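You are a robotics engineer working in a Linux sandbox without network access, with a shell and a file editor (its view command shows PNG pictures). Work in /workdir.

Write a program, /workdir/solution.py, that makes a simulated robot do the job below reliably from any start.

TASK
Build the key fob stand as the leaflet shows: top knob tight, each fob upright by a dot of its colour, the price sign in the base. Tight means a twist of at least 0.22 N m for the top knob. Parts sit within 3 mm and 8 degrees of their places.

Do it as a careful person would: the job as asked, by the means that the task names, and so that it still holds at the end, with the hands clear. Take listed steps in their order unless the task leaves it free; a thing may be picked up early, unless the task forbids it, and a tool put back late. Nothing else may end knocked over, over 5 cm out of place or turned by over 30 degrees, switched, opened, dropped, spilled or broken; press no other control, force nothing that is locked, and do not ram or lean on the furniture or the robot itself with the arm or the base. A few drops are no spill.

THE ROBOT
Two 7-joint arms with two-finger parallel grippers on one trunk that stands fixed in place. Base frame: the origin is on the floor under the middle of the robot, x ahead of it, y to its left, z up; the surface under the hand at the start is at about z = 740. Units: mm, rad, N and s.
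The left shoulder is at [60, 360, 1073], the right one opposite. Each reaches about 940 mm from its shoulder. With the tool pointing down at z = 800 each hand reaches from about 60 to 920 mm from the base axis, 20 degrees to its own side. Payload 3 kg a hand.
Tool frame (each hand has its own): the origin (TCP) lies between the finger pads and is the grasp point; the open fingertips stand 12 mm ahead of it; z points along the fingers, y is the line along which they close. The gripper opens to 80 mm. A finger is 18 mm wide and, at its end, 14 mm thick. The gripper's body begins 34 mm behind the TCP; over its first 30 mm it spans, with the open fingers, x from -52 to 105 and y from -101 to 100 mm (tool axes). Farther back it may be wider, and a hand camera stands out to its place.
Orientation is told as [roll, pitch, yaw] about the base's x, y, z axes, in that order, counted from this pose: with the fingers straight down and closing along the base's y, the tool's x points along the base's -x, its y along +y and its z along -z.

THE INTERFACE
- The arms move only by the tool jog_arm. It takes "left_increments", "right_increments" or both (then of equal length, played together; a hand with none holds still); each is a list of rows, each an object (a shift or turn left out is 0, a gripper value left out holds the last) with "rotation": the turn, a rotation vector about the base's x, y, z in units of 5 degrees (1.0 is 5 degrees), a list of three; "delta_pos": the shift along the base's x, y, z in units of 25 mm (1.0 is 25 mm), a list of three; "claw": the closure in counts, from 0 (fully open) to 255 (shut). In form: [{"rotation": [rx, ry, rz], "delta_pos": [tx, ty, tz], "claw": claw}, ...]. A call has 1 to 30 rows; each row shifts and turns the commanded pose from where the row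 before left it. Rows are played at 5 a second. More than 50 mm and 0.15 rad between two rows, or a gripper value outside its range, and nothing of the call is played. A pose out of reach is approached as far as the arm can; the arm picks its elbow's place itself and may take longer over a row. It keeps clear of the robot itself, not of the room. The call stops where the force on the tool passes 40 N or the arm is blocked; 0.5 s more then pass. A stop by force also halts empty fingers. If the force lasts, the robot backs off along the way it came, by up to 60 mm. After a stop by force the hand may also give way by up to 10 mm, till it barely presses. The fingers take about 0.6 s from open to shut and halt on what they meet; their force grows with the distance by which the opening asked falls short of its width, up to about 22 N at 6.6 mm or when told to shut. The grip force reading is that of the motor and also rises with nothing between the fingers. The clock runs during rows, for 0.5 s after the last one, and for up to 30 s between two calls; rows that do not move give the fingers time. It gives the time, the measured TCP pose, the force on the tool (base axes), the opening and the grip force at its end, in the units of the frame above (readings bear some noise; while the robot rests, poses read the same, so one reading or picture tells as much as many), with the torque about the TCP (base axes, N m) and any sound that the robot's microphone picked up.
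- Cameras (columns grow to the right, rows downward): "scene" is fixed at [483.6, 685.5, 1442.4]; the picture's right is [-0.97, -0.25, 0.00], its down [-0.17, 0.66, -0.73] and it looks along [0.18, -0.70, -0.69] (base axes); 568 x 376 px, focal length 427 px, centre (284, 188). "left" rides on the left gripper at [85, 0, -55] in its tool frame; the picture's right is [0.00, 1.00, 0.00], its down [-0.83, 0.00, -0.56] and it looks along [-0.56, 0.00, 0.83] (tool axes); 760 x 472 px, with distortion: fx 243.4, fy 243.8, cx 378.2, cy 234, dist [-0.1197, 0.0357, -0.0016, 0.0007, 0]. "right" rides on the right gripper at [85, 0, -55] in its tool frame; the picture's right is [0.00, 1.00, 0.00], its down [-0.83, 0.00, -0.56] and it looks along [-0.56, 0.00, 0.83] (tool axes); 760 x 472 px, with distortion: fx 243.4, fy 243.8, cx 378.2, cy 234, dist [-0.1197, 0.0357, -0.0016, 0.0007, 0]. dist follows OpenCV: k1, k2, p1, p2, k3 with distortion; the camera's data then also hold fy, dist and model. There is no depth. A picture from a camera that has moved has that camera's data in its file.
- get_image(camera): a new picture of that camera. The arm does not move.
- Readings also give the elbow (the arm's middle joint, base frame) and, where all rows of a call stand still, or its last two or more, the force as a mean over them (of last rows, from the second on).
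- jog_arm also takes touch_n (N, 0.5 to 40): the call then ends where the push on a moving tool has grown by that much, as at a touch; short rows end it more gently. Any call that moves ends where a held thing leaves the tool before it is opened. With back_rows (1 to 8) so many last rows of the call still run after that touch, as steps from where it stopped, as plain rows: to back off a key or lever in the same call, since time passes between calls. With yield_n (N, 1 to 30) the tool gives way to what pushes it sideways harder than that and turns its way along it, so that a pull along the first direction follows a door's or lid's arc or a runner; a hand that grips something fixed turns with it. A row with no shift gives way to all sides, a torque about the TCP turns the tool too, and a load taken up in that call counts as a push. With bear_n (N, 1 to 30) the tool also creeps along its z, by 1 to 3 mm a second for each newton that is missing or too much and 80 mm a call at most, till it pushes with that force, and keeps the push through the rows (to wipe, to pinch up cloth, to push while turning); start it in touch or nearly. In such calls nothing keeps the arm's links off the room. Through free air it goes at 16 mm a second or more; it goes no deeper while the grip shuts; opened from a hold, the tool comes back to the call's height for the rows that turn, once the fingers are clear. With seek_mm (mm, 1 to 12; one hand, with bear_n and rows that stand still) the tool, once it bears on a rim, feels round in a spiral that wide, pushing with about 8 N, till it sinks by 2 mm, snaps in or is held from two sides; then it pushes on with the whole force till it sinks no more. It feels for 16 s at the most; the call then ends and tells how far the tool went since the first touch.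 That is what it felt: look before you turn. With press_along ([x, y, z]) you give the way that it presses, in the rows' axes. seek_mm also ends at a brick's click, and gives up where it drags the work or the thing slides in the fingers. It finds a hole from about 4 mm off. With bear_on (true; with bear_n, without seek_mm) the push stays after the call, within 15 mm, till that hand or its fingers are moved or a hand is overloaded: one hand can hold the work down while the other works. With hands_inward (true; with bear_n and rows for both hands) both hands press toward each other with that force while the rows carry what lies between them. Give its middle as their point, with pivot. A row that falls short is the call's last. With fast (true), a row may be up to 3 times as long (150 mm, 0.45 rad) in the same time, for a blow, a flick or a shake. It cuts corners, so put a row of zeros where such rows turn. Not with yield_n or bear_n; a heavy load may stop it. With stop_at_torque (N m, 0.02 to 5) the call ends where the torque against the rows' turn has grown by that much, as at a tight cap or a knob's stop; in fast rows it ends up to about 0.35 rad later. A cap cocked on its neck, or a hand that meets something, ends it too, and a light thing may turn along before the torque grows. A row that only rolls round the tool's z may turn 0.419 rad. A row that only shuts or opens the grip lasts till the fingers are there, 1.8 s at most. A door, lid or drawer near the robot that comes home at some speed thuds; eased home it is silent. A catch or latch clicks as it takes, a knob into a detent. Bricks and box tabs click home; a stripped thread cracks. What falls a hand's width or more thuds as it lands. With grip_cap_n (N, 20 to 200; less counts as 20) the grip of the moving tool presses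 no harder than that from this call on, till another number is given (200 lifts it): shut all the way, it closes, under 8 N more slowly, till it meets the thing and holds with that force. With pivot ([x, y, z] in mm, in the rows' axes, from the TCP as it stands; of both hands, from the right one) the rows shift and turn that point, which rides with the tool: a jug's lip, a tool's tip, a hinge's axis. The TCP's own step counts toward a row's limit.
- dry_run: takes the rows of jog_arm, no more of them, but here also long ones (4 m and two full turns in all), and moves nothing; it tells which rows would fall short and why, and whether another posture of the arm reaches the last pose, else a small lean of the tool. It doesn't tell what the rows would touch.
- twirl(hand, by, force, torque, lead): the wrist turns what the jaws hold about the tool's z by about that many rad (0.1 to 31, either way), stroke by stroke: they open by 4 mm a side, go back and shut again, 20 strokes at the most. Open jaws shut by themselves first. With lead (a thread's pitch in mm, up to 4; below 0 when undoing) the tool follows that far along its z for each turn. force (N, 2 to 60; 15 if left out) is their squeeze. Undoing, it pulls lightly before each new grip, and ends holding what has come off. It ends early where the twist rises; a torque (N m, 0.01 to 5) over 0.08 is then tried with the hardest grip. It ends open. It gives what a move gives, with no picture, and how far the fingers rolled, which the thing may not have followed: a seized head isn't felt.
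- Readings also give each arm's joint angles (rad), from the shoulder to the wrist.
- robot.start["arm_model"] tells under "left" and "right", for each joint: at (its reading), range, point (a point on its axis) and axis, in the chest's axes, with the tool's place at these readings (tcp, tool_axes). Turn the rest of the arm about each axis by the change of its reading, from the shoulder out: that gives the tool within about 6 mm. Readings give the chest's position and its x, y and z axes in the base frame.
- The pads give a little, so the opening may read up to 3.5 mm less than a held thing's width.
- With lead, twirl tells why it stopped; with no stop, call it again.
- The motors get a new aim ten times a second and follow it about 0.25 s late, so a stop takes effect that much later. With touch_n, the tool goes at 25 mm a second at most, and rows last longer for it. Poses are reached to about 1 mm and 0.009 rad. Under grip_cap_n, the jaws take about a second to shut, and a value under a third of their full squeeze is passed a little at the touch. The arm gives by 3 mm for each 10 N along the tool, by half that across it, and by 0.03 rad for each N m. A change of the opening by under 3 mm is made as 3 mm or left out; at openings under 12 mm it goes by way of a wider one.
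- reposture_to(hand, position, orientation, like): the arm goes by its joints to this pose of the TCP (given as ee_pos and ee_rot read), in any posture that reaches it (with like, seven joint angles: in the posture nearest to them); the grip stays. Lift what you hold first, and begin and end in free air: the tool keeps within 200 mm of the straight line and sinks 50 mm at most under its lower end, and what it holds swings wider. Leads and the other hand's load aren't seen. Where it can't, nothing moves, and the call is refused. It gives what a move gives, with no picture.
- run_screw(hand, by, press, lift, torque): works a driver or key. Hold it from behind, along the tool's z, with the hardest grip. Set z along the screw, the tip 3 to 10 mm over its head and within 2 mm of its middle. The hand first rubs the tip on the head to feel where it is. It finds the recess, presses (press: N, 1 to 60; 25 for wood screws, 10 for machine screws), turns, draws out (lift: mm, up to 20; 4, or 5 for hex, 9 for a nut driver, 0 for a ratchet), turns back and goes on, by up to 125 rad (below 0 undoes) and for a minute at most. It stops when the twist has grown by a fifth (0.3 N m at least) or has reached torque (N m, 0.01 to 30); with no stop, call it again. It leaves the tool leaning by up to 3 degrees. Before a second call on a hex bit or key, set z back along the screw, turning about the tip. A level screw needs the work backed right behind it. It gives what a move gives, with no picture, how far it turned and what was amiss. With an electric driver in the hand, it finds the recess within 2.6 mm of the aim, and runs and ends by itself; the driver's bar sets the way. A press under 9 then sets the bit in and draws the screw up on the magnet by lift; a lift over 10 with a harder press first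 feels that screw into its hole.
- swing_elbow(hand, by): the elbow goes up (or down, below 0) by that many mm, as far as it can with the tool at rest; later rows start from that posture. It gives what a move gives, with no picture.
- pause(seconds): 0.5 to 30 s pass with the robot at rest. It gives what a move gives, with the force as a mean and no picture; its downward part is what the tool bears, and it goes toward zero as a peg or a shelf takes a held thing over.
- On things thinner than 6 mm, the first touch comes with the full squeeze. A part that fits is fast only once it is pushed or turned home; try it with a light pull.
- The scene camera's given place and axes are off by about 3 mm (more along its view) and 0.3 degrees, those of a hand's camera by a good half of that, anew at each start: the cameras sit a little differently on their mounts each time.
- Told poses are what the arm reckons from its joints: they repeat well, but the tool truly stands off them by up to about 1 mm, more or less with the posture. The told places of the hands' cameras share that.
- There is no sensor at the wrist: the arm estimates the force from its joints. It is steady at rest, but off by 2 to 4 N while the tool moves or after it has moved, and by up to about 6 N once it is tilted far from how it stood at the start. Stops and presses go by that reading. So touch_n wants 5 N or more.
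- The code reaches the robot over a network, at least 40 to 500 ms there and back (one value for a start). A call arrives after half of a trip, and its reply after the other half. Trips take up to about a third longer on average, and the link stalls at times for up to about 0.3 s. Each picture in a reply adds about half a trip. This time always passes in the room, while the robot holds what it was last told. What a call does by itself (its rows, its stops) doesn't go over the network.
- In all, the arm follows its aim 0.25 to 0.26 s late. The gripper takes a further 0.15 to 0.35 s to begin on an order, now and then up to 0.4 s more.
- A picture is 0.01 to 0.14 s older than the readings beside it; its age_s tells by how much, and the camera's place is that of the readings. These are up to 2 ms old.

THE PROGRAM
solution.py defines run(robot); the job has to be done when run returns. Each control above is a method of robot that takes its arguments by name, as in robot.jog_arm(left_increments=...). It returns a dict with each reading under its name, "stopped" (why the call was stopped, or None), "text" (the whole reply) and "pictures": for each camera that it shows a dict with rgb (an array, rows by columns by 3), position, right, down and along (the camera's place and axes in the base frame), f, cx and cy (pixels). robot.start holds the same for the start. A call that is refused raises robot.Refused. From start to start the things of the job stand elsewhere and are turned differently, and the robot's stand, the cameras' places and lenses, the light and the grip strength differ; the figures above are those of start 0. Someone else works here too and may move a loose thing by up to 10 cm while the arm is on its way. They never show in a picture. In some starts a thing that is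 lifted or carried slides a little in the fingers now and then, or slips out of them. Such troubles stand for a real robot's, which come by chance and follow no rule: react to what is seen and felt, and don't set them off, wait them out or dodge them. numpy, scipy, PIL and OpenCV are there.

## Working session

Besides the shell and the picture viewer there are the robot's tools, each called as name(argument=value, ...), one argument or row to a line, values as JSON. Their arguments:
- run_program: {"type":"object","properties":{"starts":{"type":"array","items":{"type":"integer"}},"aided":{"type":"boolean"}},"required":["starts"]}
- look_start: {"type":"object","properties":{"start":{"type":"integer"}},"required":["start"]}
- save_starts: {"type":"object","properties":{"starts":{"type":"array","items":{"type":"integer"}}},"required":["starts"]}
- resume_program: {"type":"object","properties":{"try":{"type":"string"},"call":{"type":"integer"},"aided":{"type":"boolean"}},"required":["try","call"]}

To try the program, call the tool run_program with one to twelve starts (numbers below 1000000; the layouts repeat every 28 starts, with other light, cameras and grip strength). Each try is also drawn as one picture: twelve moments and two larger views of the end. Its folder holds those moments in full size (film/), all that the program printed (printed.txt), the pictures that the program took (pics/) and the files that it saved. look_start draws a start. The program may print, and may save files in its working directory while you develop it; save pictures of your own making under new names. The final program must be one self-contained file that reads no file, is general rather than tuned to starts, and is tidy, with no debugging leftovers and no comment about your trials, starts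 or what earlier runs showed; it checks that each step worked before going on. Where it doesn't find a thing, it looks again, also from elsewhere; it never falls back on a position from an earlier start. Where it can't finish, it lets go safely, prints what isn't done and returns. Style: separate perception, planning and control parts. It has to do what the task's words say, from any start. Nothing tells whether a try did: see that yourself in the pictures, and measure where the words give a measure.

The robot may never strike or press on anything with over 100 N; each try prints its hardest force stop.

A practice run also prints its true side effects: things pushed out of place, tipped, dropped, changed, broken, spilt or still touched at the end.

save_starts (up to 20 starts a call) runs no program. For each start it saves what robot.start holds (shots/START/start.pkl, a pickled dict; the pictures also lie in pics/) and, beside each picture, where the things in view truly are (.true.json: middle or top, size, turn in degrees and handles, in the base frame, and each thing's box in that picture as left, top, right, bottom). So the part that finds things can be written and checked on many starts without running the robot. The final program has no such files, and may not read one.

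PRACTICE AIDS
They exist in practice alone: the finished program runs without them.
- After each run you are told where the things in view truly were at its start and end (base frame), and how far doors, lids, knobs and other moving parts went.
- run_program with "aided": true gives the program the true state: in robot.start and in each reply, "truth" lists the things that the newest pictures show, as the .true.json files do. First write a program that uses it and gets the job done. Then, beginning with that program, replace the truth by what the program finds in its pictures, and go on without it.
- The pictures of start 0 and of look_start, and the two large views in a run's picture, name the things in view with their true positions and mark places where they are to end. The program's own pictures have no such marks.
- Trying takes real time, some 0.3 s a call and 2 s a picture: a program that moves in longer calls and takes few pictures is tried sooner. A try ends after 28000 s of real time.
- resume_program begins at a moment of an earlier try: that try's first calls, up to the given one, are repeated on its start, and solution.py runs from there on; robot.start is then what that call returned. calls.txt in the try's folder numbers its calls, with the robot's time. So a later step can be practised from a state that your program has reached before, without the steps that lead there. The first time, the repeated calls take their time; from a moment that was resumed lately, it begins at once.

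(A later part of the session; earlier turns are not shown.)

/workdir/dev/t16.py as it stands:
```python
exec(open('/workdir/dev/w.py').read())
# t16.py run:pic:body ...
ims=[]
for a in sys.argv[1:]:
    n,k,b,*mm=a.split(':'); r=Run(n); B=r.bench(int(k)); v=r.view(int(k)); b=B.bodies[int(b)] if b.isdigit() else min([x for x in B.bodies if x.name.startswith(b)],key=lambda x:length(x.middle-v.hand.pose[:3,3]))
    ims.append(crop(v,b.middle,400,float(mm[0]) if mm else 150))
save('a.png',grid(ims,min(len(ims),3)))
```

run_program(
  starts=[80,81,82,83,84,85,86,87,88,89,90,91],
)

```text
start 80: the program ran to its end; ended at 1092 s after 519 calls; force stops 0; side effects: none; picture: runs/031_start80/film.png
truly, at the start (base frame, mm): stand base middle [776.0, 188.0, 847.0], turned -87.0 degrees; short sleeve middle [625.0, 301.0, 750.0], turned -37.0 degrees; long sleeve middle [828.0, 301.0, 767.0], turned -92.0 degrees; orange sleeve middle [612.0, 229.0, 762.0], turned 55.0 degrees; large tier middle [791.0, 462.0, 755.0], turned -62.0 degrees; small tier middle [875.0, 33.0, 755.0], turned -76.0 degrees; red key fob middle [651.0, 6.0, 778.0], turned -86.0 degrees; blue key fob middle [655.0, -56.0, 778.0], turned -86.0 degrees; red key fob middle [691.0, 8.0, 778.0], turned -86.0 degrees; blue key fob middle [695.0, -54.0, 778.0], turned -86.0 degrees; red key fob middle [731.0, 11.0, 778.0], turned -86.0 degrees; blue key fob middle [735.0, -51.0, 778.0], turned -86.0 degrees; red key fob middle [771.0, 14.0, 778.0], turned -86.0 degrees; blue key fob middle [775.0, -48.0, 778.0], turned -86.0 degrees; green key fob middle [659.0, -118.0, 778.0], turned -86.0 degrees; green key fob middle [699.0, -115.0, 778.0], turned -86.0 degrees
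truly, at the end (base frame, mm): stand base middle [705.0, 183.0, 847.0], turned -16.0 degrees; long sleeve middle [713.0, 212.0, 841.0], turned -17.0 degrees; orange sleeve middle [713.0, 211.0, 920.0], turned 129.0 degrees; large tier middle [713.0, 212.0, 799.0], turned -17.0 degrees; small tier middle [713.0, 212.0, 883.0], turned 73.0 degrees; red key fob middle [640.0, 234.0, 822.0], turned -106.0 degrees; blue key fob middle [780.0, 248.0, 822.0], turned 119.0 degrees; red key fob middle [691.0, 139.0, 822.0], turned -17.0 degrees; blue key fob middle [646.0, 176.0, 822.0], turned -62.0 degrees; red key fob middle [786.0, 190.0, 822.0], turned 73.0 degrees; blue key fob middle [749.0, 145.0, 822.0], turned 28.0 degrees; red key fob middle [735.0, 285.0, 822.0], turned 163.0 degrees; blue key fob middle [677.0, 279.0, 822.0], turned -152.0 degrees; green key fob middle [752.0, 200.0, 906.0], turned 73.0 degrees; green key fob middle [724.0, 251.0, 906.0], turned 163.0 degrees; green key fob middle [675.0, 224.0, 906.0], turned -107.0 degrees
[27] short sleeve is not where it was.
[519] The key fob stand is built.
calls 519 pics 82 sim 1091.8 real 1341 heard [50]

start 81: the program ran to its end; ended at 1192 s after 531 calls; force stops 0; side effects: none; picture: runs/031_start81/film.png
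truly, at the start (base frame, mm): stand base middle [712.0, 230.0, 847.0], turned -85.0 degrees; short sleeve middle [591.0, 75.0, 750.0], turned 131.0 degrees; long sleeve middle [481.0, 492.0, 767.0], turned -134.0 degrees; orange sleeve middle [543.0, 253.0, 762.0], turned -167.0 degrees; large tier middle [765.0, 480.0, 755.0], turned 76.0 degrees; small tier middle [793.0, 11.0, 755.0], turned -46.0 degrees; red key fob middle [561.0, -51.0, 778.0], turned -83.0 degrees; blue key fob middle [569.0, -112.0, 778.0], turned -83.0 degrees; red key fob middle [601.0, -45.0, 778.0], turned -83.0 degrees; blue key fob middle [608.0, -107.0, 778.0], turned -83.0 degrees; red key fob middle [640.0, -40.0, 778.0], turned -83.0 degrees; blue key fob middle [648.0, -102.0, 778.0], turned -83.0 degrees; red key fob middle [680.0, -35.0, 778.0], turned -83.0 degrees; blue key fob middle [688.0, -97.0, 778.0], turned -83.0 degrees; green key fob middle [577.0, -174.0, 778.0], turned -83.0 degrees; green key fob middle [616.0, -168.0, 778.0], turned -83.0 degrees
truly, at the end (base frame, mm): stand base middle [644.0, 129.0, 847.0], turned 33.0 degrees; long sleeve middle [628.0, 154.0, 841.0], turned -12.0 degrees; orange sleeve middle [628.0, 154.0, 920.0], turned -44.0 degrees; large tier middle [627.0, 154.0, 799.0], turned -147.0 degrees; small tier middle [628.0, 154.0, 883.0], turned 33.0 degrees; red key fob middle [564.0, 113.0, 822.0], turned -57.0 degrees; blue key fob middle [611.0, 80.0, 822.0], turned -12.0 degrees; red key fob middle [669.0, 90.0, 822.0], turned -147.0 degrees; blue key fob middle [643.0, 228.0, 822.0], turned -12.0 degrees; red key fob middle [691.0, 195.0, 822.0], turned 123.0 degrees; blue key fob middle [702.0, 138.0, 822.0], turned -102.0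 degrees; red key fob middle [587.0, 218.0, 822.0], turned 32.0 degrees; blue key fob middle [553.0, 170.0, 822.0], turned -102.0 degrees; green key fob middle [594.0, 132.0, 906.0], turned -57.0 degrees; green key fob middle [650.0, 121.0, 906.0], turned 33.0 degrees; green key fob middle [661.0, 176.0, 906.0], turned 123.0 degrees
[426] green fob has slipped from the fingers.
[531] The key fob stand is built.
calls 531 pics 80 sim 1192.1 real 1429 heard [37, 57]

start 82: the program ran to its end; ended at 771 s after 329 calls; force stops 0; side effects: none; picture: runs/031_start82/film.png
truly, at the start (base frame, mm): stand base middle [783.0, -149.0, 847.0], turned -107.0 degrees; short sleeve middle [625.0, -117.0, 750.0], turned 84.0 degrees; long sleeve middle [612.0, -207.0, 767.0], turned 72.0 degrees; orange sleeve middle [716.0, 71.0, 762.0], turned 57.0 degrees; large tier middle [882.0, 98.0, 755.0], turned 75.0 degrees; small tier middle [806.0, -350.0, 755.0], turned -80.0 degrees; red key fob middle [586.0, -316.0, 778.0], turned -103.0 degrees; blue key fob middle [572.0, -376.0, 778.0], turned -103.0 degrees; red key fob middle [625.0, -325.0, 778.0], turned -103.0 degrees; blue key fob middle [612.0, -385.0, 778.0], turned -103.0 degrees; red key fob middle [664.0, -333.0, 778.0], turned -103.0 degrees; blue key fob middle [651.0, -394.0, 778.0], turned -103.0 degrees; red key fob middle [703.0, -342.0, 778.0], turned -103.0 degrees; blue key fob middle [690.0, -403.0, 778.0], turned -103.0 degrees; green key fob middle [559.0, -437.0, 778.0], turned -103.0 degrees; green key fob middle [598.0, -446.0, 778.0], turned -103.0 degrees
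truly, at the end (base frame, mm): stand base middle [712.0, -68.0, 847.0], turned -107.0 degrees; long sleeve middle [741.0, -77.0, 841.0], turned 76.0 degrees; orange sleeve middle [716.0, 71.0, 762.0], turned 57.0 degrees; large tier middle [740.0, -77.0, 799.0], turned 73.0 degrees; small tier middle [897.0, -265.0, 755.0], turned -173.0 degrees; red key fob middle [586.0, -316.0, 778.0], turned -103.0 degrees; blue key fob middle [572.0, -376.0, 778.0], turned -103.0 degrees; red key fob middle [625.0, -325.0, 778.0], turned -103.0 degrees; blue key fob middle [612.0, -385.0, 778.0], turned -103.0 degrees; red key fob middle [664.0, -333.0, 778.0], turned -103.0 degrees; blue key fob middle [651.0, -394.0, 778.0], turned -103.0 degrees; red key fob middle [703.0, -342.0, 778.0], turned -103.0 degrees; blue key fob middle [690.0, -403.0, 778.0], turned -103.0 degrees; green key fob middle [559.0, -437.0, 778.0], turned -103.0 degrees; green key fob middle [598.0, -446.0, 778.0], turned -103.0 degrees; green key fob middle [637.0, -454.0, 778.0], turned -103.0 degrees
[109] small tier has slipped from the fingers.
[125] Trying again, as no arm can take the small tier to its place.
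[140] Trying again, as no arm can take the small tier to its place.
[156] Trying again, as no arm can take the small tier to its place.
[171] Trying again, as no arm can take the small tier to its place.
[186] Trying again, as no arm can take the small tier to its place.
[202] Trying again, as no arm can take the small tier to its place.
[218] Trying again, as no arm can take the small tier to its place.
[234] Trying again, as no arm can take the small tier to its place.
[249] Trying again, as no arm can take the small tier to its place.
[267] Trying again, as no arm can take the small tier to its place.
[282] Trying again, as no arm can take the small tier to its place.
[297] Trying again, as no arm can take the small tier to its place.
[312] Trying again, as no arm can take the small tier to its place.
[327] Trying again, as no arm can take the small tier to its place.
[327] Stopped, as the work does not get on.
[329] Not done: small tier not in place, orange sleeve not in place, knob not in place, red fob not in place, red fo
calls 329 pics 92 sim 771.0 real 771 heard [36, 73]

start 83: the program ran to its end; ended at 1037 s after 483 calls; force stops 0; side effects: none; picture: runs/031_start83/film.png
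truly, at the start (base frame, mm): stand base middle [690.0, -60.0, 847.0], turned -82.0 degrees; short sleeve middle [598.0, 263.0, 750.0], turned 107.0 degrees; long sleeve middle [581.0, -181.0, 767.0], turned -87.0 degrees; orange sleeve middle [604.0, 133.0, 762.0], turned 128.0 degrees; large tier middle [802.0, 217.0, 755.0], turned -67.0 degrees; small tier middle [759.0, -264.0, 755.0], turned -113.0 degrees; red key fob middle [526.0, -236.0, 778.0], turned -101.0 degrees; blue key fob middle [515.0, -297.0, 778.0], turned -101.0 degrees; red key fob middle [566.0, -244.0, 778.0], turned -101.0 degrees; blue key fob middle [554.0, -305.0, 778.0], turned -101.0 degrees; red key fob middle [605.0, -251.0, 778.0], turned -101.0 degrees; blue key fob middle [594.0, -312.0, 778.0], turned -101.0 degrees; red key fob middle [644.0, -258.0, 778.0], turned -101.0 degrees; blue key fob middle [633.0, -319.0, 778.0], turned -101.0 degrees; green key fob middle [504.0, -358.0, 778.0], turned -101.0 degrees; green key fob middle [543.0, -365.0, 778.0], turned -101.0 degrees
truly, at the end (base frame, mm): stand base middle [690.0, -43.0, 847.0], turned -113.0 degrees; long sleeve middle [718.0, -55.0, 841.0], turned -109.0 degrees; orange sleeve middle [717.0, -55.0, 920.0], turned 85.0 degrees; large tier middle [718.0, -55.0, 799.0], turned -113.0 degrees; small tier middle [718.0, -55.0, 883.0], turned -112.0 degrees; red key fob middle [747.0, 15.0, 822.0], turned 157.0 degrees; blue key fob middle [747.0, -125.0, 822.0], turned 22.0 degrees; red key fob middle [647.0, -26.0, 822.0], turned -113.0 degrees; blue key fob middle [647.0, -84.0, 822.0], turned 112.0 degrees; red key fob middle [688.0, -126.0, 822.0], turned 157.0 degrees; blue key fob middle [788.0,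 -27.0, 822.0], turned -68.0 degrees; red key fob middle [788.0, -85.0, 822.0], turned -113.0 degrees; blue key fob middle [689.0, 15.0, 822.0], turned 23.0 degrees; green key fob middle [755.0, -70.0, 906.0], turned 67.0 degrees; green key fob middle [681.0, -40.0, 906.0], turned 68.0 degrees; green key fob middle [732.0, -18.0, 906.0], turned -22.0 degrees
[483] The key fob stand is built.
calls 483 pics 75 sim 1036.7 real 1264 heard [37, 56]

start 84: the program ran to its end; ended at 1094 s after 477 calls; force stops 0; side effects: none; picture: runs/031_start84/film.png
truly, at the start (base frame, mm): stand base middle [710.0, -51.0, 847.0], turned -104.0 degrees; short sleeve middle [552.0, -41.0, 750.0], turned -76.0 degrees; long sleeve middle [588.0, 247.0, 767.0], turned -62.0 degrees; orange sleeve middle [688.0, 358.0, 762.0], turned -148.0 degrees; large tier middle [770.0, 176.0, 755.0], turned -16.0 degrees; small tier middle [770.0, -241.0, 755.0], turned -121.0 degrees; red key fob middle [528.0, -184.0, 778.0], turned -104.0 degrees; blue key fob middle [514.0, -244.0, 778.0], turned -104.0 degrees; red key fob middle [567.0, -194.0, 778.0], turned -104.0 degrees; blue key fob middle [552.0, -254.0, 778.0], turned -104.0 degrees; red key fob middle [606.0, -203.0, 778.0], turned -104.0 degrees; blue key fob middle [591.0, -263.0, 778.0], turned -104.0 degrees; red key fob middle [645.0, -213.0, 778.0], turned -104.0 degrees; blue key fob middle [630.0, -273.0, 778.0], turned -104.0 degrees; green key fob middle [499.0, -305.0, 778.0], turned -104.0 degrees; green key fob middle [538.0, -314.0, 778.0], turned -104.0 degrees
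truly, at the end (base frame, mm): stand base middle [696.0, -22.0, 847.0], turned -106.0 degrees; long sleeve middle [724.0, -31.0, 841.0], turned -64.0 degrees; orange sleeve middle [725.0, -31.0, 920.0], turned -135.0 degrees; large tier middle [725.0, -31.0, 799.0], turned -16.0 degrees; small tier middle [725.0, -31.0, 883.0], turned -106.0 degrees; red key fob middle [746.0, 42.0, 822.0], turned 164.0 degrees; blue key fob middle [761.0, -97.0, 822.0], turned 29.0 degrees; red key fob middle [652.0, -9.0, 822.0], turned 74.0 degrees; blue key fob middle [658.0, -67.0, 822.0], turned -62.0 degrees; red key fob middle [704.0, -103.0, 822.0], turned 164.0 degrees; blue key fob middle [792.0, 6.0, 822.0], turned -61.0 degrees; red key fob middle [798.0, -52.0, 822.0], turned -106.0 degrees; blue key fob middle [689.0, 37.0, 822.0], turned 29.0 degrees; green key fob middle [763.0, -42.0, 906.0], turned 73.0 degrees; green key fob middle [736.0, 7.0, 906.0], turned 164.0 degrees; green key fob middle [686.0, -19.0, 906.0], turned 73.0 degrees
[111] orange sleeve is not where it was.
[477] The key fob stand is built.
calls 477 pics 78 sim 1094.2 real 1300 heard [39, 62]

start 85: the program ran to its end; ended at 1160 s after 474 calls; force stops 0; side effects: none; picture: runs/031_start85/film.png
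truly, at the start (base frame, mm): stand base middle [718.0, 57.0, 847.0], turned -85.0 degrees; short sleeve middle [518.0, 119.0, 750.0], turned -52.0 degrees; long sleeve middle [507.0, 263.0, 767.0], turned -116.0 degrees; orange sleeve middle [574.0, 364.0, 762.0], turned 0.0 degrees; large tier middle [734.0, 284.0, 755.0], turned 105.0 degrees; small tier middle [776.0, -113.0, 755.0], turned -68.0 degrees; red key fob middle [564.0, -150.0, 778.0], turned -82.0 degrees; blue key fob middle [573.0, -211.0, 778.0], turned -82.0 degrees; red key fob middle [604.0, -144.0, 778.0], turned -82.0 degrees; blue key fob middle [612.0, -206.0, 778.0], turned -82.0 degrees; red key fob middle [643.0, -139.0, 778.0], turned -82.0 degrees; blue key fob middle [652.0, -200.0, 778.0], turned -82.0 degrees; red key fob middle [683.0, -133.0, 778.0], turned -82.0 degrees; blue key fob middle [692.0, -195.0, 778.0], turned -82.0 degrees; green key fob middle [582.0, -273.0, 778.0], turned -82.0 degrees; green key fob middle [621.0, -267.0, 778.0], turned -82.0 degrees
truly, at the end (base frame, mm): stand base middle [685.0, 37.0, 847.0], turned 33.0 degrees; long sleeve middle [669.0, 62.0, 841.0], turned 7.0 degrees; orange sleeve middle [668.0, 62.0, 920.0], turned 123.0 degrees; large tier middle [668.0, 62.0, 799.0], turned -147.0 degrees; small tier middle [668.0, 62.0, 883.0], turned 33.0 degrees; red key fob middle [605.0, 20.0, 822.0], turned -57.0 degrees; blue key fob middle [653.0, -12.0, 822.0], turned -12.0 degrees; red key fob middle [732.0, 103.0, 822.0], turned -57.0 degrees; blue key fob middle [743.0, 46.0, 822.0], turned -102.0 degrees; red key fob middle [710.0, -2.0, 822.0], turned -147.0 degrees; blue key fob middle [684.0, 137.0, 822.0], turned -12.0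 degrees; red key fob middle [627.0, 126.0, 822.0], turned 33.0 degrees; blue key fob middle [594.0, 78.0, 822.0], turned 78.0 degrees; green key fob middle [690.0, 28.0, 906.0], turned 33.0 degrees; green key fob middle [647.0, 95.0, 906.0], turned 33.0 degrees; green key fob middle [635.0, 40.0, 906.0], turned 123.0 degrees
[474] The key fob stand is built.
calls 474 pics 75 sim 1160.3 real 1349 heard [37, 56]

start 86: the program ran to its end; ended at 1146 s after 489 calls; force stops 0; side effects: none; picture: runs/031_start86/film.png
truly, at the start (base frame, mm): stand base middle [709.0, 96.0, 847.0], turned -101.0 degrees; short sleeve middle [623.0, 316.0, 750.0], turned -36.0 degrees; long sleeve middle [665.0, 433.0, 767.0], turned -40.0 degrees; orange sleeve middle [536.0, 102.0, 762.0], turned 149.0 degrees; large tier middle [846.0, 415.0, 755.0], turned -121.0 degrees; small tier middle [786.0, -87.0, 755.0], turned -89.0 degrees; red key fob middle [558.0, -79.0, 778.0], turned -94.0 degrees; blue key fob middle [553.0, -141.0, 778.0], turned -94.0 degrees; red key fob middle [598.0, -82.0, 778.0], turned -94.0 degrees; blue key fob middle [593.0, -144.0, 778.0], turned -94.0 degrees; red key fob middle [638.0, -85.0, 778.0], turned -94.0 degrees; blue key fob middle [633.0, -147.0, 778.0], turned -94.0 degrees; red key fob middle [678.0, -89.0, 778.0], turned -94.0 degrees; blue key fob middle [673.0, -150.0, 778.0], turned -94.0 degrees; green key fob middle [548.0, -203.0, 778.0], turned -94.0 degrees; green key fob middle [588.0, -206.0, 778.0], turned -94.0 degrees
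truly, at the end (base frame, mm): stand base middle [669.0, 84.0, 847.0], turned 20.0 degrees; long sleeve middle [659.0, 112.0, 841.0], turned 72.0 degrees; orange sleeve middle [658.0, 112.0, 920.0], turned -86.0 degrees; large tier middle [658.0, 112.0, 799.0], turned 20.0 degrees; small tier middle [659.0, 112.0, 883.0], turned 20.0 degrees; red key fob middle [587.0, 86.0, 822.0], turned -70.0 degrees; blue key fob middle [627.0, 43.0, 822.0], turned -25.0 degrees; red key fob middle [730.0, 138.0, 822.0], turned -70.0 degrees; blue key fob middle [691.0, 181.0, 822.0], turned -25.0 degrees; red key fob middle [684.0, 41.0, 822.0], turned -160.0 degrees; blue key fob middle [727.0, 80.0, 822.0], turned -115.0 degrees; red key fob middle [632.0, 184.0, 822.0], turned 20.0 degrees; blue key fob middle [589.0, 145.0, 822.0], turned 65.0 degrees; green key fob middle [672.0, 75.0, 906.0], turned 19.0 degrees; green key fob middle [621.0, 99.0, 906.0], turned -70.0 degrees; green key fob middle [645.0, 150.0, 906.0], turned -160.0 degrees
[386] green fob has slipped from the fingers.
[489] The key fob stand is built.
calls 489 pics 78 sim 1145.7 real 1298 heard [37, 56]

start 87: the program ran to its end; ended at 678 s after 340 calls; force stops 0; side effects: none; picture: runs/031_start87/film.png
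truly, at the start (base frame, mm): stand base middle [674.0, -111.0, 847.0], turned -93.0 degrees; short sleeve middle [698.0, 306.0, 750.0], turned 176.0 degrees; long sleeve middle [508.0, -76.0, 767.0], turned -50.0 degrees; orange sleeve middle [548.0, 163.0, 762.0], turned -111.0 degrees; large tier middle [696.0, 99.0, 755.0], turned -19.0 degrees; small tier middle [776.0, -295.0, 755.0], turned -94.0 degrees; red key fob middle [530.0, -263.0, 778.0], turned -94.0 degrees; blue key fob middle [525.0, -325.0, 778.0], turned -94.0 degrees; red key fob middle [570.0, -266.0, 778.0], turned -94.0 degrees; blue key fob middle [565.0, -328.0, 778.0], turned -94.0 degrees; red key fob middle [610.0, -269.0, 778.0], turned -94.0 degrees; blue key fob middle [605.0, -331.0, 778.0], turned -94.0 degrees; red key fob middle [649.0, -272.0, 778.0], turned -94.0 degrees; blue key fob middle [645.0, -334.0, 778.0], turned -94.0 degrees; green key fob middle [520.0, -387.0, 778.0], turned -94.0 degrees; green key fob middle [560.0, -390.0, 778.0], turned -94.0 degrees
truly, at the end (base frame, mm): stand base middle [675.0, -111.0, 847.0], turned -93.0 degrees; long sleeve middle [704.0, -113.0, 841.0], turned -52.0 degrees; orange sleeve middle [548.0, 163.0, 762.0], turned -111.0 degrees; large tier middle [704.0, -113.0, 799.0], turned -3.0 degrees; small tier middle [776.0, -295.0, 755.0], turned -94.0 degrees; red key fob middle [530.0, -263.0, 778.0], turned -94.0 degrees; blue key fob middle [525.0, -325.0, 778.0], turned -94.0 degrees; red key fob middle [570.0, -266.0, 778.0], turned -94.0 degrees; blue key fob middle [565.0, -328.0, 778.0], turned -94.0 degrees; red key fob middle [610.0, -269.0, 778.0], turned -94.0 degrees; blue key fob middle [605.0, -331.0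, 778.0], turned -94.0 degrees; red key fob middle [649.0, -272.0, 778.0], turned -94.0 degrees; blue key fob middle [645.0, -334.0, 778.0], turned -94.0 degrees; green key fob middle [520.0, -387.0, 778.0], turned -94.0 degrees; green key fob middle [560.0, -390.0, 778.0], turned -94.0 degrees; green key fob middle [600.0, -393.0, 778.0], turned -94.0 degrees
[98] orange sleeve has been moved.
[116] orange sleeve has been moved.
[134] orange sleeve has been moved.
[150] orange sleeve has been moved.
[167] orange sleeve has been moved.
[184] orange sleeve has been moved.
[203] orange sleeve has been moved.
[221] orange sleeve has been moved.
[238] orange sleeve has been moved.
[254] orange sleeve has been moved.
[270] orange sleeve has been moved.
[287] orange sleeve has been moved.
[304] orange sleeve has been moved.
[320] orange sleeve has been moved.
[338] orange sleeve has been moved.
[338] Stopped, as the work does not get on.
[340] Not done: small tier not in place, orange sleeve not in place, knob not in place, red fob not in place, red fo
calls 340 pics 76 sim 678.0 real 555 heard [48, 72]

start 88: the program ran to its end; ended at 1032 s after 482 calls; force stops 0; side effects: none; picture: runs/031_start88/film.png
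truly, at the start (base frame, mm): stand base middle [745.0, 139.0, 847.0], turned -125.0 degrees; short sleeve middle [607.0, 387.0, 750.0], turned 144.0 degrees; long sleeve middle [622.0, 316.0, 767.0], turned 110.0 degrees; orange sleeve middle [563.0, 71.0, 762.0], turned 125.0 degrees; large tier middle [785.0, 428.0, 755.0], turned 78.0 degrees; small tier middle [838.0, -64.0, 755.0], turned -163.0 degrees; red key fob middle [611.0, -89.0, 778.0], turned -84.0 degrees; blue key fob middle [617.0, -150.0, 778.0], turned -84.0 degrees; red key fob middle [651.0, -85.0, 778.0], turned -84.0 degrees; blue key fob middle [657.0, -146.0, 778.0], turned -84.0 degrees; red key fob middle [691.0, -80.0, 778.0], turned -84.0 degrees; blue key fob middle [697.0, -142.0, 778.0], turned -84.0 degrees; red key fob middle [731.0, -76.0, 778.0], turned -84.0 degrees; blue key fob middle [737.0, -138.0, 778.0], turned -84.0 degrees; green key fob middle [624.0, -212.0, 778.0], turned -84.0 degrees; green key fob middle [664.0, -208.0, 778.0], turned -84.0 degrees
truly, at the end (base frame, mm): stand base middle [682.0, 96.0, 847.0], turned 23.0 degrees; long sleeve middle [671.0, 124.0, 841.0], turned -107.0 degrees; orange sleeve middle [670.0, 123.0, 920.0], turned -92.0 degrees; large tier middle [670.0, 124.0, 799.0], turned -157.0 degrees; small tier middle [670.0, 124.0, 883.0], turned 23.0 degrees; red key fob middle [740.0, 154.0, 822.0], turned 113.0 degrees; blue key fob middle [741.0, 96.0, 822.0], turned 68.0 degrees; red key fob middle [700.0, 54.0, 822.0], turned 23.0 degrees; blue key fob middle [698.0, 195.0, 822.0], turned -22.0 degrees; red key fob middle [641.0, 194.0, 822.0], turned -157.0 degrees; blue key fob middle [600.0, 152.0, 822.0], turned 68.0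 degrees; red key fob middle [601.0, 94.0, 822.0], turned -67.0 degrees; blue key fob middle [642.0, 53.0, 822.0], turned -22.0 degrees; green key fob middle [706.0, 140.0, 906.0], turned 113.0 degrees; green key fob middle [633.0, 108.0, 906.0], turned -67.0 degrees; green key fob middle [685.0, 87.0, 906.0], turned -157.0 degrees
[482] The key fob stand is built.
calls 482 pics 75 sim 1031.8 real 1234 heard [37, 57]

start 89: the program ran to its end; ended at 413 s after 154 calls; force stops 0; side effects: none; picture: runs/031_start89/film.png
truly, at the start (base frame, mm): stand base middle [816.0, -79.0, 847.0], turned -101.0 degrees; short sleeve middle [683.0, -11.0, 750.0], turned -109.0 degrees; long sleeve middle [807.0, 309.0, 767.0], turned -42.0 degrees; orange sleeve middle [655.0, -121.0, 762.0], turned -128.0 degrees; large tier middle [906.0, 130.0, 755.0], turned -170.0 degrees; small tier middle [877.0, -255.0, 755.0], turned -172.0 degrees; red key fob middle [666.0, -230.0, 778.0], turned -99.0 degrees; blue key fob middle [656.0, -291.0, 778.0], turned -99.0 degrees; red key fob middle [705.0, -236.0, 778.0], turned -99.0 degrees; blue key fob middle [695.0, -297.0, 778.0], turned -99.0 degrees; red key fob middle [745.0, -243.0, 778.0], turned -99.0 degrees; blue key fob middle [735.0, -304.0, 778.0], turned -99.0 degrees; red key fob middle [784.0, -249.0, 778.0], turned -99.0 degrees; blue key fob middle [774.0, -310.0, 778.0], turned -99.0 degrees; green key fob middle [646.0, -352.0, 778.0], turned -99.0 degrees; green key fob middle [685.0, -359.0, 778.0], turned -99.0 degrees
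truly, at the end (base frame, mm): stand base middle [757.0, -29.0, 847.0], turned -101.0 degrees; short sleeve middle [786.0, -35.0, 774.0], turned -90.0 degrees; long sleeve middle [807.0, 309.0, 767.0], turned -42.0 degrees; orange sleeve middle [655.0, -121.0, 762.0], turned -128.0 degrees; large tier middle [970.0, 172.0, 755.0], turned -170.0 degrees; small tier middle [877.0, -255.0, 755.0], turned -172.0 degrees; red key fob middle [666.0, -230.0, 778.0], turned -99.0 degrees; blue key fob middle [656.0, -291.0, 778.0], turned -99.0 degrees; red key fob middle [705.0, -236.0, 778.0], turned -99.0 degrees; blue key fob middle [695.0, -297.0, 778.0], turned -99.0 degrees; red key fob middle [745.0, -243.0, 778.0], turned -99.0 degrees; blue key fob middle [735.0, -304.0, 778.0], turned -99.0 degrees; red key fob middle [784.0, -249.0, 778.0], turned -99.0 degrees; blue key fob middle [774.0, -310.0, 778.0], turned -99.0 degrees; green key fob middle [646.0, -352.0, 778.0], turned -99.0 degrees; green key fob middle [685.0, -359.0, 778.0], turned -99.0 degrees
[70] large tier is not where it was.
[78] Trying again, as no arm can take the large tier to its place.
[84] Trying again, as no arm can take the large tier to its place.
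[90] Trying again, as no arm can take the large tier to its place.
[96] Trying again, as no arm can take the large tier to its place.
[102] Trying again, as no arm can take the large tier to its place.
[108] Trying again, as no arm can take the large tier to its place.
[114] Trying again, as no arm can take the large tier to its place.
[120] Trying again, as no arm can take the large tier to its place.
[127] Trying again, as no arm can take the large tier to its place.
[133] Trying again, as no arm can take the large tier to its place.
[139] Trying again, as no arm can take the large tier to its place.
[145] Trying again, as no arm can take the large tier to its place.
[151] Trying again, as no arm can take the large tier to its place.
[151] Stopped, as the work does not get on.
[154] Not done: large tier not in place, long sleeve not in place, small tier not in place, orange sleeve not in pla
calls 154 pics 41 sim 412.9 real 511 heard [38]

start 90: the program ran to its end; ended at 1215 s after 523 calls; force stops 0; side effects: none; picture: runs/031_start90/film.png
truly, at the start (base frame, mm): stand base middle [759.0, 83.0, 847.0], turned -97.0 degrees; short sleeve middle [657.0, 229.0, 750.0], turned -155.0 degrees; long sleeve middle [914.0, 144.0, 767.0], turned 80.0 degrees; orange sleeve middle [584.0, 25.0, 762.0], turned 164.0 degrees; large tier middle [763.0, 379.0, 755.0], turned -87.0 degrees; small tier middle [842.0, -92.0, 755.0], turned -167.0 degrees; red key fob middle [610.0, -100.0, 778.0], turned -87.0 degrees; blue key fob middle [613.0, -162.0, 778.0], turned -87.0 degrees; red key fob middle [650.0, -98.0, 778.0], turned -87.0 degrees; blue key fob middle [653.0, -160.0, 778.0], turned -87.0 degrees; red key fob middle [690.0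, -96.0, 778.0], turned -87.0 degrees; blue key fob middle [693.0, -158.0, 778.0], turned -87.0 degrees; red key fob middle [730.0, -94.0, 778.0], turned -87.0 degrees; blue key fob middle [733.0, -156.0, 778.0], turned -87.0 degrees; green key fob middle [616.0, -224.0, 778.0], turned -87.0 degrees; green key fob middle [656.0, -222.0, 778.0], turned -87.0 degrees
truly, at the end (base frame, mm): stand base middle [685.0, 78.0, 847.0], turned 22.0 degrees; long sleeve middle [673.0, 105.0, 841.0], turned -139.0 degrees; orange sleeve middle [674.0, 105.0, 920.0], turned -52.0 degrees; large tier middle [674.0, 106.0, 799.0], turned 21.0 degrees; small tier middle [674.0, 106.0, 883.0], turned -69.0 degrees; red key fob middle [603.0, 78.0, 822.0], turned -68.0 degrees; blue key fob middle [644.0, 37.0, 822.0], turned -24.0 degrees; red key fob middle [745.0, 134.0, 822.0], turned -68.0 degrees; blue key fob middle [704.0, 176.0, 822.0], turned 156.0 degrees; red key fob middle [701.0, 35.0, 822.0], turned 21.0 degrees; blue key fob middle [604.0, 136.0, 822.0], turned 67.0 degrees; red key fob middle [646.0, 177.0, 822.0], turned -159.0 degrees; blue key fob middle [744.0, 76.0, 822.0], turned 66.0 degrees; green key fob middle [689.0, 69.0, 906.0], turned 21.0 degrees; green key fob middle [659.0, 143.0, 906.0], turned 21.0 degrees; green key fob middle [711.0, 120.0, 906.0], turned -69.0 degrees
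[116] knob has been moved.
[156] orange sleeve is not where it was.
[523] The key fob stand is built.
calls 523 pics 82 sim 1214.5 real 1412 heard [37, 67]

start 91: the program ran to its end; ended at 1033 s after 459 calls; force stops 0; side effects: none; picture: runs/031_start91/film.png
truly, at the start (base frame, mm): stand base middle [677.0, 181.0, 847.0], turned -64.0 degrees; short sleeve middle [527.0, 73.0, 750.0], turned 137.0 degrees; long sleeve middle [506.0, 318.0, 767.0], turned -113.0 degrees; orange sleeve middle [430.0, 385.0, 762.0], turned -177.0 degrees; large tier middle [656.0, 476.0, 755.0], turned -106.0 degrees; small tier middle [843.0, 7.0, 755.0], turned -6.0 degrees; red key fob middle [587.0, -61.0, 778.0], turned -75.0 degrees; blue key fob middle [603.0, -121.0, 778.0], turned -75.0 degrees; red key fob middle [626.0, -51.0, 778.0], turned -75.0 degrees; blue key fob middle [641.0, -111.0, 778.0], turned -75.0 degrees; red key fob middle [664.0, -41.0, 778.0], turned -75.0 degrees; blue key fob middle [680.0, -101.0, 778.0], turned -75.0 degrees; red key fob middle [703.0, -31.0, 778.0], turned -75.0 degrees; blue key fob middle [719.0, -91.0, 778.0], turned -75.0 degrees; green key fob middle [619.0, -181.0, 778.0], turned -75.0 degrees; green key fob middle [657.0, -171.0, 778.0], turned -75.0 degrees
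truly, at the end (base frame, mm): stand base middle [594.0, 142.0, 847.0], turned -67.0 degrees; long sleeve middle [622.0, 154.0, 841.0], turned -117.0 degrees; orange sleeve middle [622.0, 154.0, 920.0], turned 174.0 degrees; large tier middle [622.0, 154.0, 799.0], turned -67.0 degrees; small tier middle [622.0, 154.0, 883.0], turned 23.0 degrees; red key fob middle [593.0, 224.0, 822.0], turned -156.0 degrees; blue key fob middle [651.0, 224.0, 822.0], turned 159.0 degrees; red key fob middle [552.0, 124.0, 822.0], turned 113.0 degrees; blue key fob middle [552.0, 182.0, 822.0], turned 69.0 degrees; red key fob middle [692.0, 184.0, 822.0], turned 113.0 degrees; blue key fob middle [693.0, 126.0, 822.0], turned 68.0 degrees; red key fob middle [652.0, 84.0, 822.0], turned 23.0 degrees; blue key fob middle [594.0, 84.0, 822.0], turned -22.0 degrees; green key fob middle [607.0, 191.0, 906.0], turned -157.0 degrees; green key fob middle [659.0, 170.0, 906.0], turned 113.0 degrees; green key fob middle [585.0, 138.0, 906.0], turned -67.0 degrees
[110] orange sleeve is not where it was.
[459] The key fob stand is built.
calls 459 pics 74 sim 1032.5 real 1159 heard [38]
```

```bash
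cd /workdir; W=190 dev/ev 031_start82 96 142 | head -24; echo; W=190 dev/ev 031_start87 88 118 | head; echo;  W=190 dev/ev 031_start89 60 85 | head -12; python3 dev/t16.py 031_start82:19:small:260 031_start82:20:small:260 031_start82:21:small:260 031_start87:18:orange:120 031_start87:20:orange:120 031_start89:15:large:450
```

```text
97 fit sits long sleeve pic 20 [741.9 -76.5 813.5 -0.3 -0.2 0.] d [0.45 0.67 -0.1 -0.25 -0.17 0.] sup 0.89
97 = better_spot [small tier,orange sleeve,knob] -> None
99 = choose -> T(right small tier c0.8 pick[806.2 -350.9 772. 0. 0. 9.7] place[741.5 -77.2 926.6 0. 0. -16.4] drop27)
101 fit refine base pic 21 [741.1 -76.4 739.6 0.2 0.2 -16.5] d [-0.17 0.07 0.01 0.07 0.05 -0.03] sup 0.88
104 fit refine small tier pic 22 [806.8 -350. 740.1 -0.1 0. 9.7] d [0.55 0.88 0.09 -0.06 0.02 0.04] sup 0.88
106 = feel [806.8 -350. 772.1 0. 0. 9.7] -> -0.79
109  the small tier has slipped from the fingers.
116 search small tier pic 24 2 True [898.4 -264.5 755.] z [-0.0, 0.0, -1.0] xz -0.00 None
125 search small tier pic 27 3 True [898.2 -265.1 755.] z [-0.0, 0.0, -1.0] xz -0.00 None
125 = choose -> None
125 = choose -> None
125 = better_spot [small tier,orange sleeve,knob] -> None
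125  no arm can take the small tier to its place.
131 search small tier pic 29 2 True [898.5 -264.9 755.] z [-0.0, -0.0, -1.0] xz -0.00 None
140 search small tier pic 32 3 True [898.2 -265.2 755.] z [-0.0, 0.0, -1.0] xz -0.00 None
140 = choose -> None
140 = choose -> None
140 = better_spot [small tier,orange sleeve,knob] -> None
140  no arm can take the small tier to its place.

88 = feel [704.4 -113.1 925.9 0 15. 86.8] -> -1.01
92 fit sits long sleeve pic 18 [705.2 -112.7 812.6 0.1 0.4 0.] d [0.76 0.14 -0.15 0.13 0.4 0.] sup 0.86
92 = better_spot [small tier,orange sleeve,knob] -> None
94 = choose -> T(right small tier c0.8 pick[776.2 -294.9 772. 0. -15. 101.6] place[704.4 -112.9 925.6 0 -15. 101.8] drop27)
96 fit refine base pic 19 [704. -113.6 739. -0.4 0.1 -3.2] d [-0.36 -0.19 0.24 -0.24 0.12 0.08] sup 0.87
98 fit refine small tier pic 20 [775.9 -294.6 739.5 -0.3 0 -3.4] d [-0.24 0.26 -0.52 -0.27 -0.03 0.] sup 0.88
98  the orange sleeve has been moved.
108 search orange sleeve pic 22 2 True [548.1 163.4 762.] z [-0.0, -0.0, 1.0] xz 0.00 None
108 = better_spot [small tier,orange sleeve,knob] -> None
112 = choose -> T(right small tier c0.8 pick[775.9 -294.5 771.5 0. -14.7 101.6] place[704.5 -112.2 925.8 0. -15. 101.8] drop27)

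63 = choose -> T(left large tier c7.1 pick[905.5 129.2 772. 0 38. -169.8] place[786. -34.6 920.1 0. 38. 169.] drop105)
67 fit refine base pic 14 [786.2 -33.3 738.8 0.1 -0.1 -10.7] d [0.49 1.72 -0.03 0.16 -0.14 0.25] sup 0.85
70 fit refine large tier pic 15 [906.5 129.8 739.7 0. 0. 11.3] d [1. 0.59 -0.29 0 0.01 1.07] sup 0.04
70  the large tier is not where it was.
78 search large tier pic 17 2 True [969. 172.2 755.] z [0.0, 0.0, 1.0] xz -0.00 None
78 = better_spot [large tier,long sleeve,small tier,..5] -> None
78 = choose -> None
78 = choose -> None
78  no arm can take the large tier to its place.
84 search large tier pic 19 2 True [969.4 172.4 755.] z [0.0, 0.0, 1.0] xz -0.00 None
84 = better_spot [large tier,long sleeve,small tier,..5] -> None
84 = choose -> None
```

View /workdir/tmp/a.png

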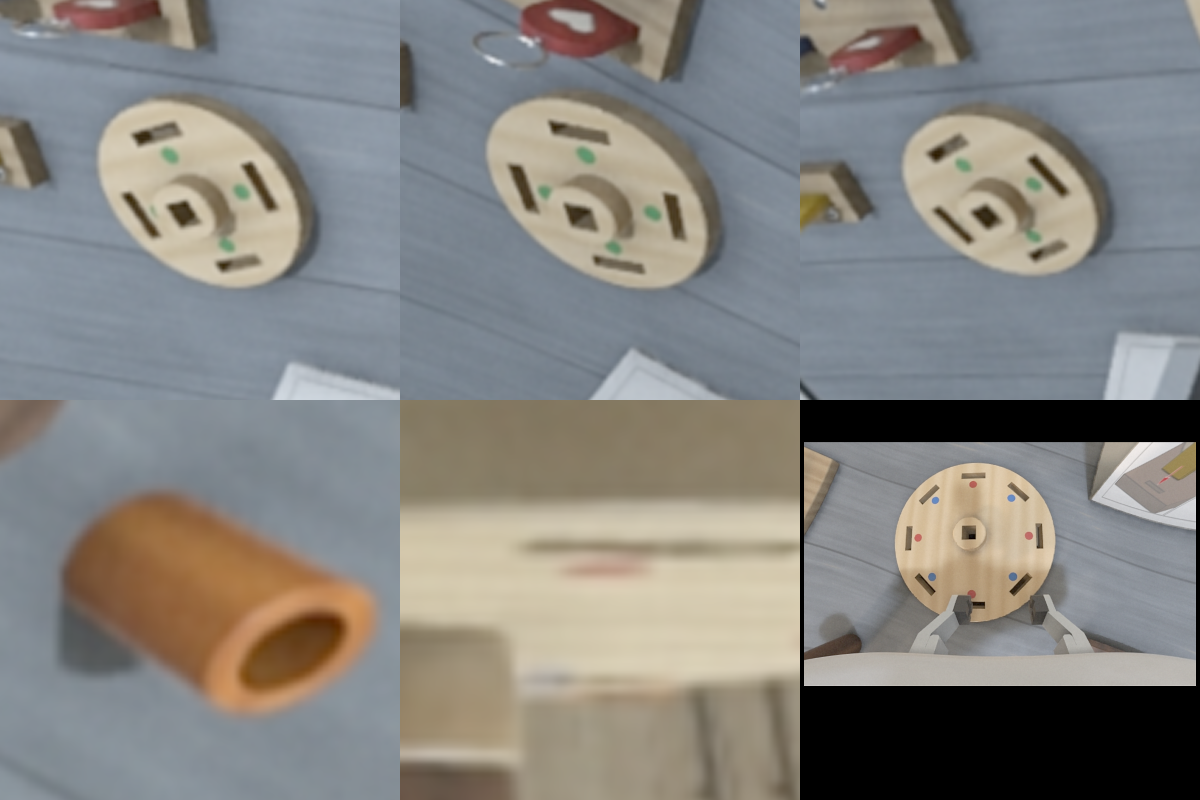

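```bash
cd /workdir; python3 dev/t16.py 031_start82:25:small:260 031_start82:26:small:260 031_start82:27:small:260; W=200 dev/lg 031_start82 106 111 q; sed -n '/^def presence/,/^class Bench/p' src/b_perception.py; sed -n '/^def make_tier/,/^def make_knob/p' src/a_model.py;  sed -n '/^def make_hand/,$p' src/a_model.py; sed -n '/^class Body/,/^class Scene/p' src/a_model.py
```

```text
106 jog r 5 {t9} [807.1 -349.6 771.3] [-0.1 0.1 9.8] F [-0.3 0. -0.1] Tz -0.15 w 49.0 q [-0.024 1.033 0.056 1.243 -0.065 0.869 -0.126] 
106 = feel [806.8 -350. 772.1 0. 0. 9.7] -> -0.79
107 jog r 1 [806.4 -349.7 771.7] [-0.1 -0.3 9.8] F [-0.2 -0.1 -0.3] Tz -0.13 w 33.3 q [-0.026 1.025 0.056 1.26 -0.066 0.853 -0.126] 
108 jog r 5 [806.8 -349.6 777.3] [-0.1 -0.3 9.8] F [0.7 -0.8 -1.7] Tz -0.13 w 33.3 q [-0.026 1.014 0.058 1.262 -0.065 0.86 -0.126] 
109 jog r 26 [807.1 -155. 968.1] [0. 0.1 -16.3] F [0.5 0.8 0.] Tz 0.00 w 0.0 q [0.271 0.876 -0.003 1. 0.003 1.267 0.552] STOP 20  the held thing left the tool; the commanded pose is now the measured o
109 PRINT Trying again, as the small tier has slipped from the fingers.
109 > find small tier
111 jog r 13 [777.6 -163.2 988.4] [-0.1 -0.1 15.2] F [0.8 -0.8 0.] Tz -0.14 w 0.0 q [0.211 0.71 0.084 1.237 -0.059 1.196 0.031] 
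def presence(body, views, others):
    """From 0 to 1: do the colours bear out that the body is there? None where it is out of sight."""
    others = [other for other in others if other is not body]
    points, with_it, without_it = body.surface(max(body.solids[0].half) / 7), [], []
    for view in views:
        pixels, rays = view.project(points), unit(points - view.origin)
        scenes = Scene(others + [view.hand, body]), Scene(others + [view.hand])
        there, gone = (scene.colours[scene.cast(view.origin, rays)[1]] for scene in scenes)
        telling = view.shows(pixels) & (there != gone) & (gone != UNKNOWN) & ~np.isin(there, [UNKNOWN, *HOLLOW])
        columns, rows = np.round(pixels[telling]).astype(int).T
        with_it.extend(view.colour_odds[there[telling], rows, columns])
        without_it.extend(view.colour_odds[gone[telling], rows, columns])
    return float(np.mean(np.array(with_it) > np.maximum(without_it, 0.2))) if len(with_it) >= 12 else None


def outline(points):
    return cv2.convexHull(np.float32(points[:, :2]))[:, 0]


class Bench:
def make_tier(name, diameter):
    solids = [cylinder("beech", diameter, (0, DISC_THICKNESS)),
              cylinder("beech", 34, (DISC_THICKNESS, 30)),
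              box("slot", 14.5, 14.5, mark(30))]
    for colour, (tier, slot, dot, first) in FOB_PLACES.items():
        for angle in range(first, 360, 90) if tier == name else ():
            solids.append(box("slot", 7.7, 29, mark(DISC_THICKNESS), turn("z", angle) @ shift(slot)))
            solids.append(cylinder(colour, 9, mark(DISC_THICKNESS), turn("z", angle) @ shift(dot)))
    return Body(name, solids, 30, symmetry=90, grip_width=34, grip_height=32, delicacy=3)


def make_knob():
def make_hand(opening, pose=np.eye(4)):
    """The gripper with its camera and the arm's last link, in the tool frame."""
    gap = opening / 2
    solids = [box(None, 42, 206, (-100, -34)),
              box(None, (-52, -21), 36, (-80, -46)),
              box(None, (77, 113), 28, (-83, -49)),
              box(None, (21, 55), 28, (-100, -80)),
              box(None, (55, 80), 28, (-92, -68)),
              cylinder(None, 92, (-260, -105)),
              box(None, 70, (0, 100), (-165, -120)),
              box(None, 40, (-100, 0), (-125, -100))]
    for side in (-1, 1):
        solids.append(box(None, 18, (side * gap, side * (gap + 14)), (-10, 12)))
        solids.append(box(None, 21, (side * (gap + 3), side * (gap + 27)), (-34, -10)))
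    return Body("hand", solids, pose=pose)


def make_pads(opening, pose):
    """The camera's side of the dark finger pads; their uneven faces and their roots are masked."""
    gap, solids = opening / 2, []
    for side in (-1, 1):
        solids.append(box("pad", (0, 8.75), (side * (gap + 0.5), side * (gap + 9.4)), (-7, 9.5)))
        solids.append(box(None, 19, (side * (gap - 1), side * (gap + 1.5)), (-8, 10)))
        solids.append(box(None, 19, (side * (gap - 1), side * (gap + 14)), (-10, -4)))
    return Body("pads", solids, pose=pose)


class Scene:
    """The solids of some bodies where they stand now, for casting rays and taking distances."""

    def __init__(self, bodies):
        self.solids = [solid for body in bodies for solid in body.solids]
        frames = np.array([body.pose @ solid.frame for body in bodies for solid in body.solids])
        self.axes, self.centres = frames[:, :3, :3], frames[:, :3, 3]
        self.half = np.array([solid.half for solid in self.solids])
        self.round = np.array([solid.round for solid in self.solids])
        self.colours = np.array([solid.colour for solid in self.solids] + [TABLE])

    def cast(self, origin, directions):
        """Depth and index of the solid that each ray meets first; -1 stands for the table behind."""
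        toward = self.centres - origin
        near = (toward @ directions.T) ** 2 > (length(toward) ** 2 - length(self.half) ** 2)[:, None]
        solid, ray = np.nonzero(near)
        start = np.einsum("sji,sj->si", self.axes, -toward)[solid]
        heading = np.einsum("kji,kj->ki", self.axes[solid], directions[ray]) + 1e-12
        half, round = self.half[solid], self.round[solid]
        middle, spread = -start / heading, half / np.abs(heading)
        speed = (heading[round, :2] ** 2).sum(1)
        closest = -(start[round, :2] * heading[round, :2]).sum(1) / speed
        chord = closest ** 2 - ((start[round, :2] ** 2).sum(1) - half[round, 0] ** 2) / speed
        middle[round, :2] = closest[:, None]
        spread[round, :2] = (np.sign(chord) * np.sqrt(np.abs(chord)))[:, None]
        entry, leave = (middle - spread).max(1), (middle + spread).min(1)
        hits = np.flatnonzero((entry > 0) & (entry < leave))
        hits = hits[np.argsort(-entry[hits])]
        depth, first = np.full(len(directions), np.inf), np.full(len(directions), -1)
        depth[ray[hits]], first[ray[hits]] = entry[hits], solid[hits]
        return depth, first

    def covers(self, point, margin=5.0):
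        local = np.einsum("sji,sj->si", self.axes, point - self.centres)
        local[self.round, :2] = length(local[self.round, :2])[:, None]
        return bool((np.abs(local) < self.half + margin).all(1).any())


class Body:
    """A rigid thing. Its origin is under its middle, and z is up when it stands as it should."""
    name: str
    solids: list
    height: float = 0.0
    symmetry: float = 360.0    # it looks the same after this turn about z; 0 for round things
    reversible: bool = False   # it looks the same upside down
    grip_width: float = 0.0
    grip_height: float = 0.0
    delicacy: float = 1.0      # how much it matters that it is set down gently
    telltales: tuple = ()      # what tells its ends apart: a dark point, a plain point and the way that both face
    pose: np.ndarray = field(default_factory=shift)
    riders: list = field(default_factory=list)

    def family(self):
        return [self] + [body for rider in self.riders for body in rider.family()]

    def move_to(self, pose):
        change = pose @ inverse(self.pose)
        for body in self.family():
            body.pose = change @ body.pose

    def surface(self, spacing):
        return apply(self.pose, np.vstack([solid.surface(spacing) for solid in self.solids if not solid.is_mark]))

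    @property
    def middle(self):
        return apply(self.pose, UP * self.height / 2)

    @property
    def flat(self):
        return self.solids[0].half[0] < 5

    @property
    def tipped(self):
        return bool(tilt(self.pose) > 6)


BASE_THICKNESS, POST_TOP, STUD_TOP, KNOB_THREAD = 24.0, 200.0, 215.0, 6.0
DISC_THICKNESS, SLOT_DEPTH = 16.0, 12.0
RACK_THICKNESS, RACK_FLOOR = 14.0, 4.0
SIGN_SLOT = shift(x=-118.0, z=BASE_THICKNESS - SLOT_DEPTH)
UPRIGHT_DISC = turn("y", 90)
# Colour: tier, distance of the slots from the post, distance of the dots, bearing of the first.
FOB_PLACES = {
    "red": ("large tier", 76.0, 64.0, 0),
    "blue": ("large tier", 76.0, 64.0, 45),
    "green": ("small tier", 40.0, 28.0, 0),
}


def make_base():
    """The origin is under the post, and the sign's slot lies toward -x."""
    return Body("base", [
        box("walnut", (-135, 75), 150, (0, BASE_THICKNESS)),
        box("bore", 7.7, 51, mark(SLOT_DEPTH), SIGN_SLOT),
        box("beech", 14, 14, (BASE_THICKNESS, POST_TOP)),
        cylinder(None, 6, (POST_TOP, STUD_TOP)),
    ], STUD_TOP, grip_width=14, grip_height=POST_TOP - 16)


def make_sleeve(name, colour, height):
    solids = [cylinder(colour, 32, (0, height))] + [cylinder("bore", 20.1, mark(z)) for z in (0, height)]
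    return Body(name, solids, height, symmetry=0, reversible=True, grip_width=32,
                grip_height=max(height - 6, 18))


def make_tier(name, diameter):
    solids = [cylinder("beech", diameter, (0, DISC_THICKNESS)),
              cylinder("beech", 34, (DISC_THICKNESS, 30)),
              box("slot", 14.5, 14.5, mark(30))]
    for colour, (tier, slot, dot, first) in FOB_PLACES.items():
        for angle in range(first, 360, 90) if tier == name else ():
            solids.append(box("slot", 7.7, 29, mark(DISC_THICKNESS), turn("z", angle) @ shift(slot)))
            solids.append(cylinder(colour, 9, mark(DISC_THICKNESS), turn("z", angle) @ shift(dot)))
    return Body(name, solids, 30, symmetry=90, grip_width=34, grip_height=32, delicacy=3)


def make_knob():
    solids = [cylinder("walnut", 36, (1, 22)), cylinder("walnut", 33, (0, 24))]
    hole = tuple(((0, 0, 0), (x, y, 0), -UP) for x in (-7, 7) for y in (-7, 7))
    return Body("knob", solids, 24, symmetry=0, grip_width=36, grip_height=17, telltales=hole)


def make_fob(colour):
    """Like the sign, it faces along x. It has a ring on top and an emblem on each face."""
    return Body(f"{colour} fob", [
        box(colour, 7, 28, (0, 32)),
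        cylinder(colour, 28, 7, shift(z=32) @ UPRIGHT_DISC),
        cylinder(None, 21, 2.5, shift(z=57.5) @ UPRIGHT_DISC),
        *(cylinder(None, 15, mark(face), shift(z=28) @ UPRIGHT_DISC) for face in (-3.5, 3.5)),
    ], 68, symmetry=180, grip_width=28, grip_height=39)


def make_rack():
    rack = Body("rack", [box("beech", 156, 180, (0, RACK_THICKNESS))], RACK_THICKNESS)
    for (column, colour), row in itertools.product(enumerate(FOB_PLACES), range(4)):
        fob = make_fob(colour)
        fob.pose = shift(40 * row - 60, 62 - 62 * column, RACK_FLOOR)
        rack.riders.append(fob)
    return rack


def make_sign():
    """Its top corners are cut off, and its heading is printed near the top of each face."""
    solids = [box("yellow", 7, 50, (0, 36)), box("yellow", 7, 42, (36, 40))]
    solids += [box("yellow", 7, 5.6, 5.6, shift(0, y, 36) @ turn("x", 45)) for y in (-21, 21)]
    heading = tuple(((3.5 * side, y, 32.5), (3.5 * side, y, 7.5), (side, 0, 0))
                    for side in (-1, 1) for y in range(-18, 19, 4))
    return Body("sign", solids, 40, symmetry=180, grip_width=50, grip_height=34, telltales=heading)


def make_holder():
    return Body("holder", [box("beech", 36, 72, (0, RACK_THICKNESS))], RACK_THICKNESS, symmetry=180,
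                riders=[replace(make_sign(), pose=shift(z=RACK_FLOOR))])


def make_hand(opening, pose=np.eye(4)):
    """The gripper with its camera and the arm's last link, in the tool frame."""
    gap = opening / 2
    solids = [box(None, 42, 206, (-100, -34)),
              box(None, (-52, -21), 36, (-80, -46)),
              box(None, (77, 113), 28, (-83, -49)),
              box(None, (21, 55), 28, (-100, -80)),
              box(None, (55, 80), 28, (-92, -68)),
              cylinder(None, 92, (-260, -105)),
              box(None, 70, (0, 100), (-165, -120)),
              box(None, 40, (-100, 0), (-125, -100))]
    for side in (-1, 1):
        solids.append(box(None, 18, (side * gap, side * (gap + 14)), (-10, 12)))
        solids.append(box(None, 21, (side * (gap + 3), side * (gap + 27)), (-34, -10)))
    return Body("hand", solids, pose=pose)


def make_pads(opening, pose):
    """The camera's side of the dark finger pads; their uneven faces and their roots are masked."""
    gap, solids = opening / 2, []
    for side in (-1, 1):
        solids.append(box("pad", (0, 8.75), (side * (gap + 0.5), side * (gap + 9.4)), (-7, 9.5)))
        solids.append(box(None, 19, (side * (gap - 1), side * (gap + 1.5)), (-8, 10)))
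        solids.append(box(None, 19, (side * (gap - 1), side * (gap + 14)), (-10, -4)))
    return Body("pads", solids, pose=pose)


class Scene:
```

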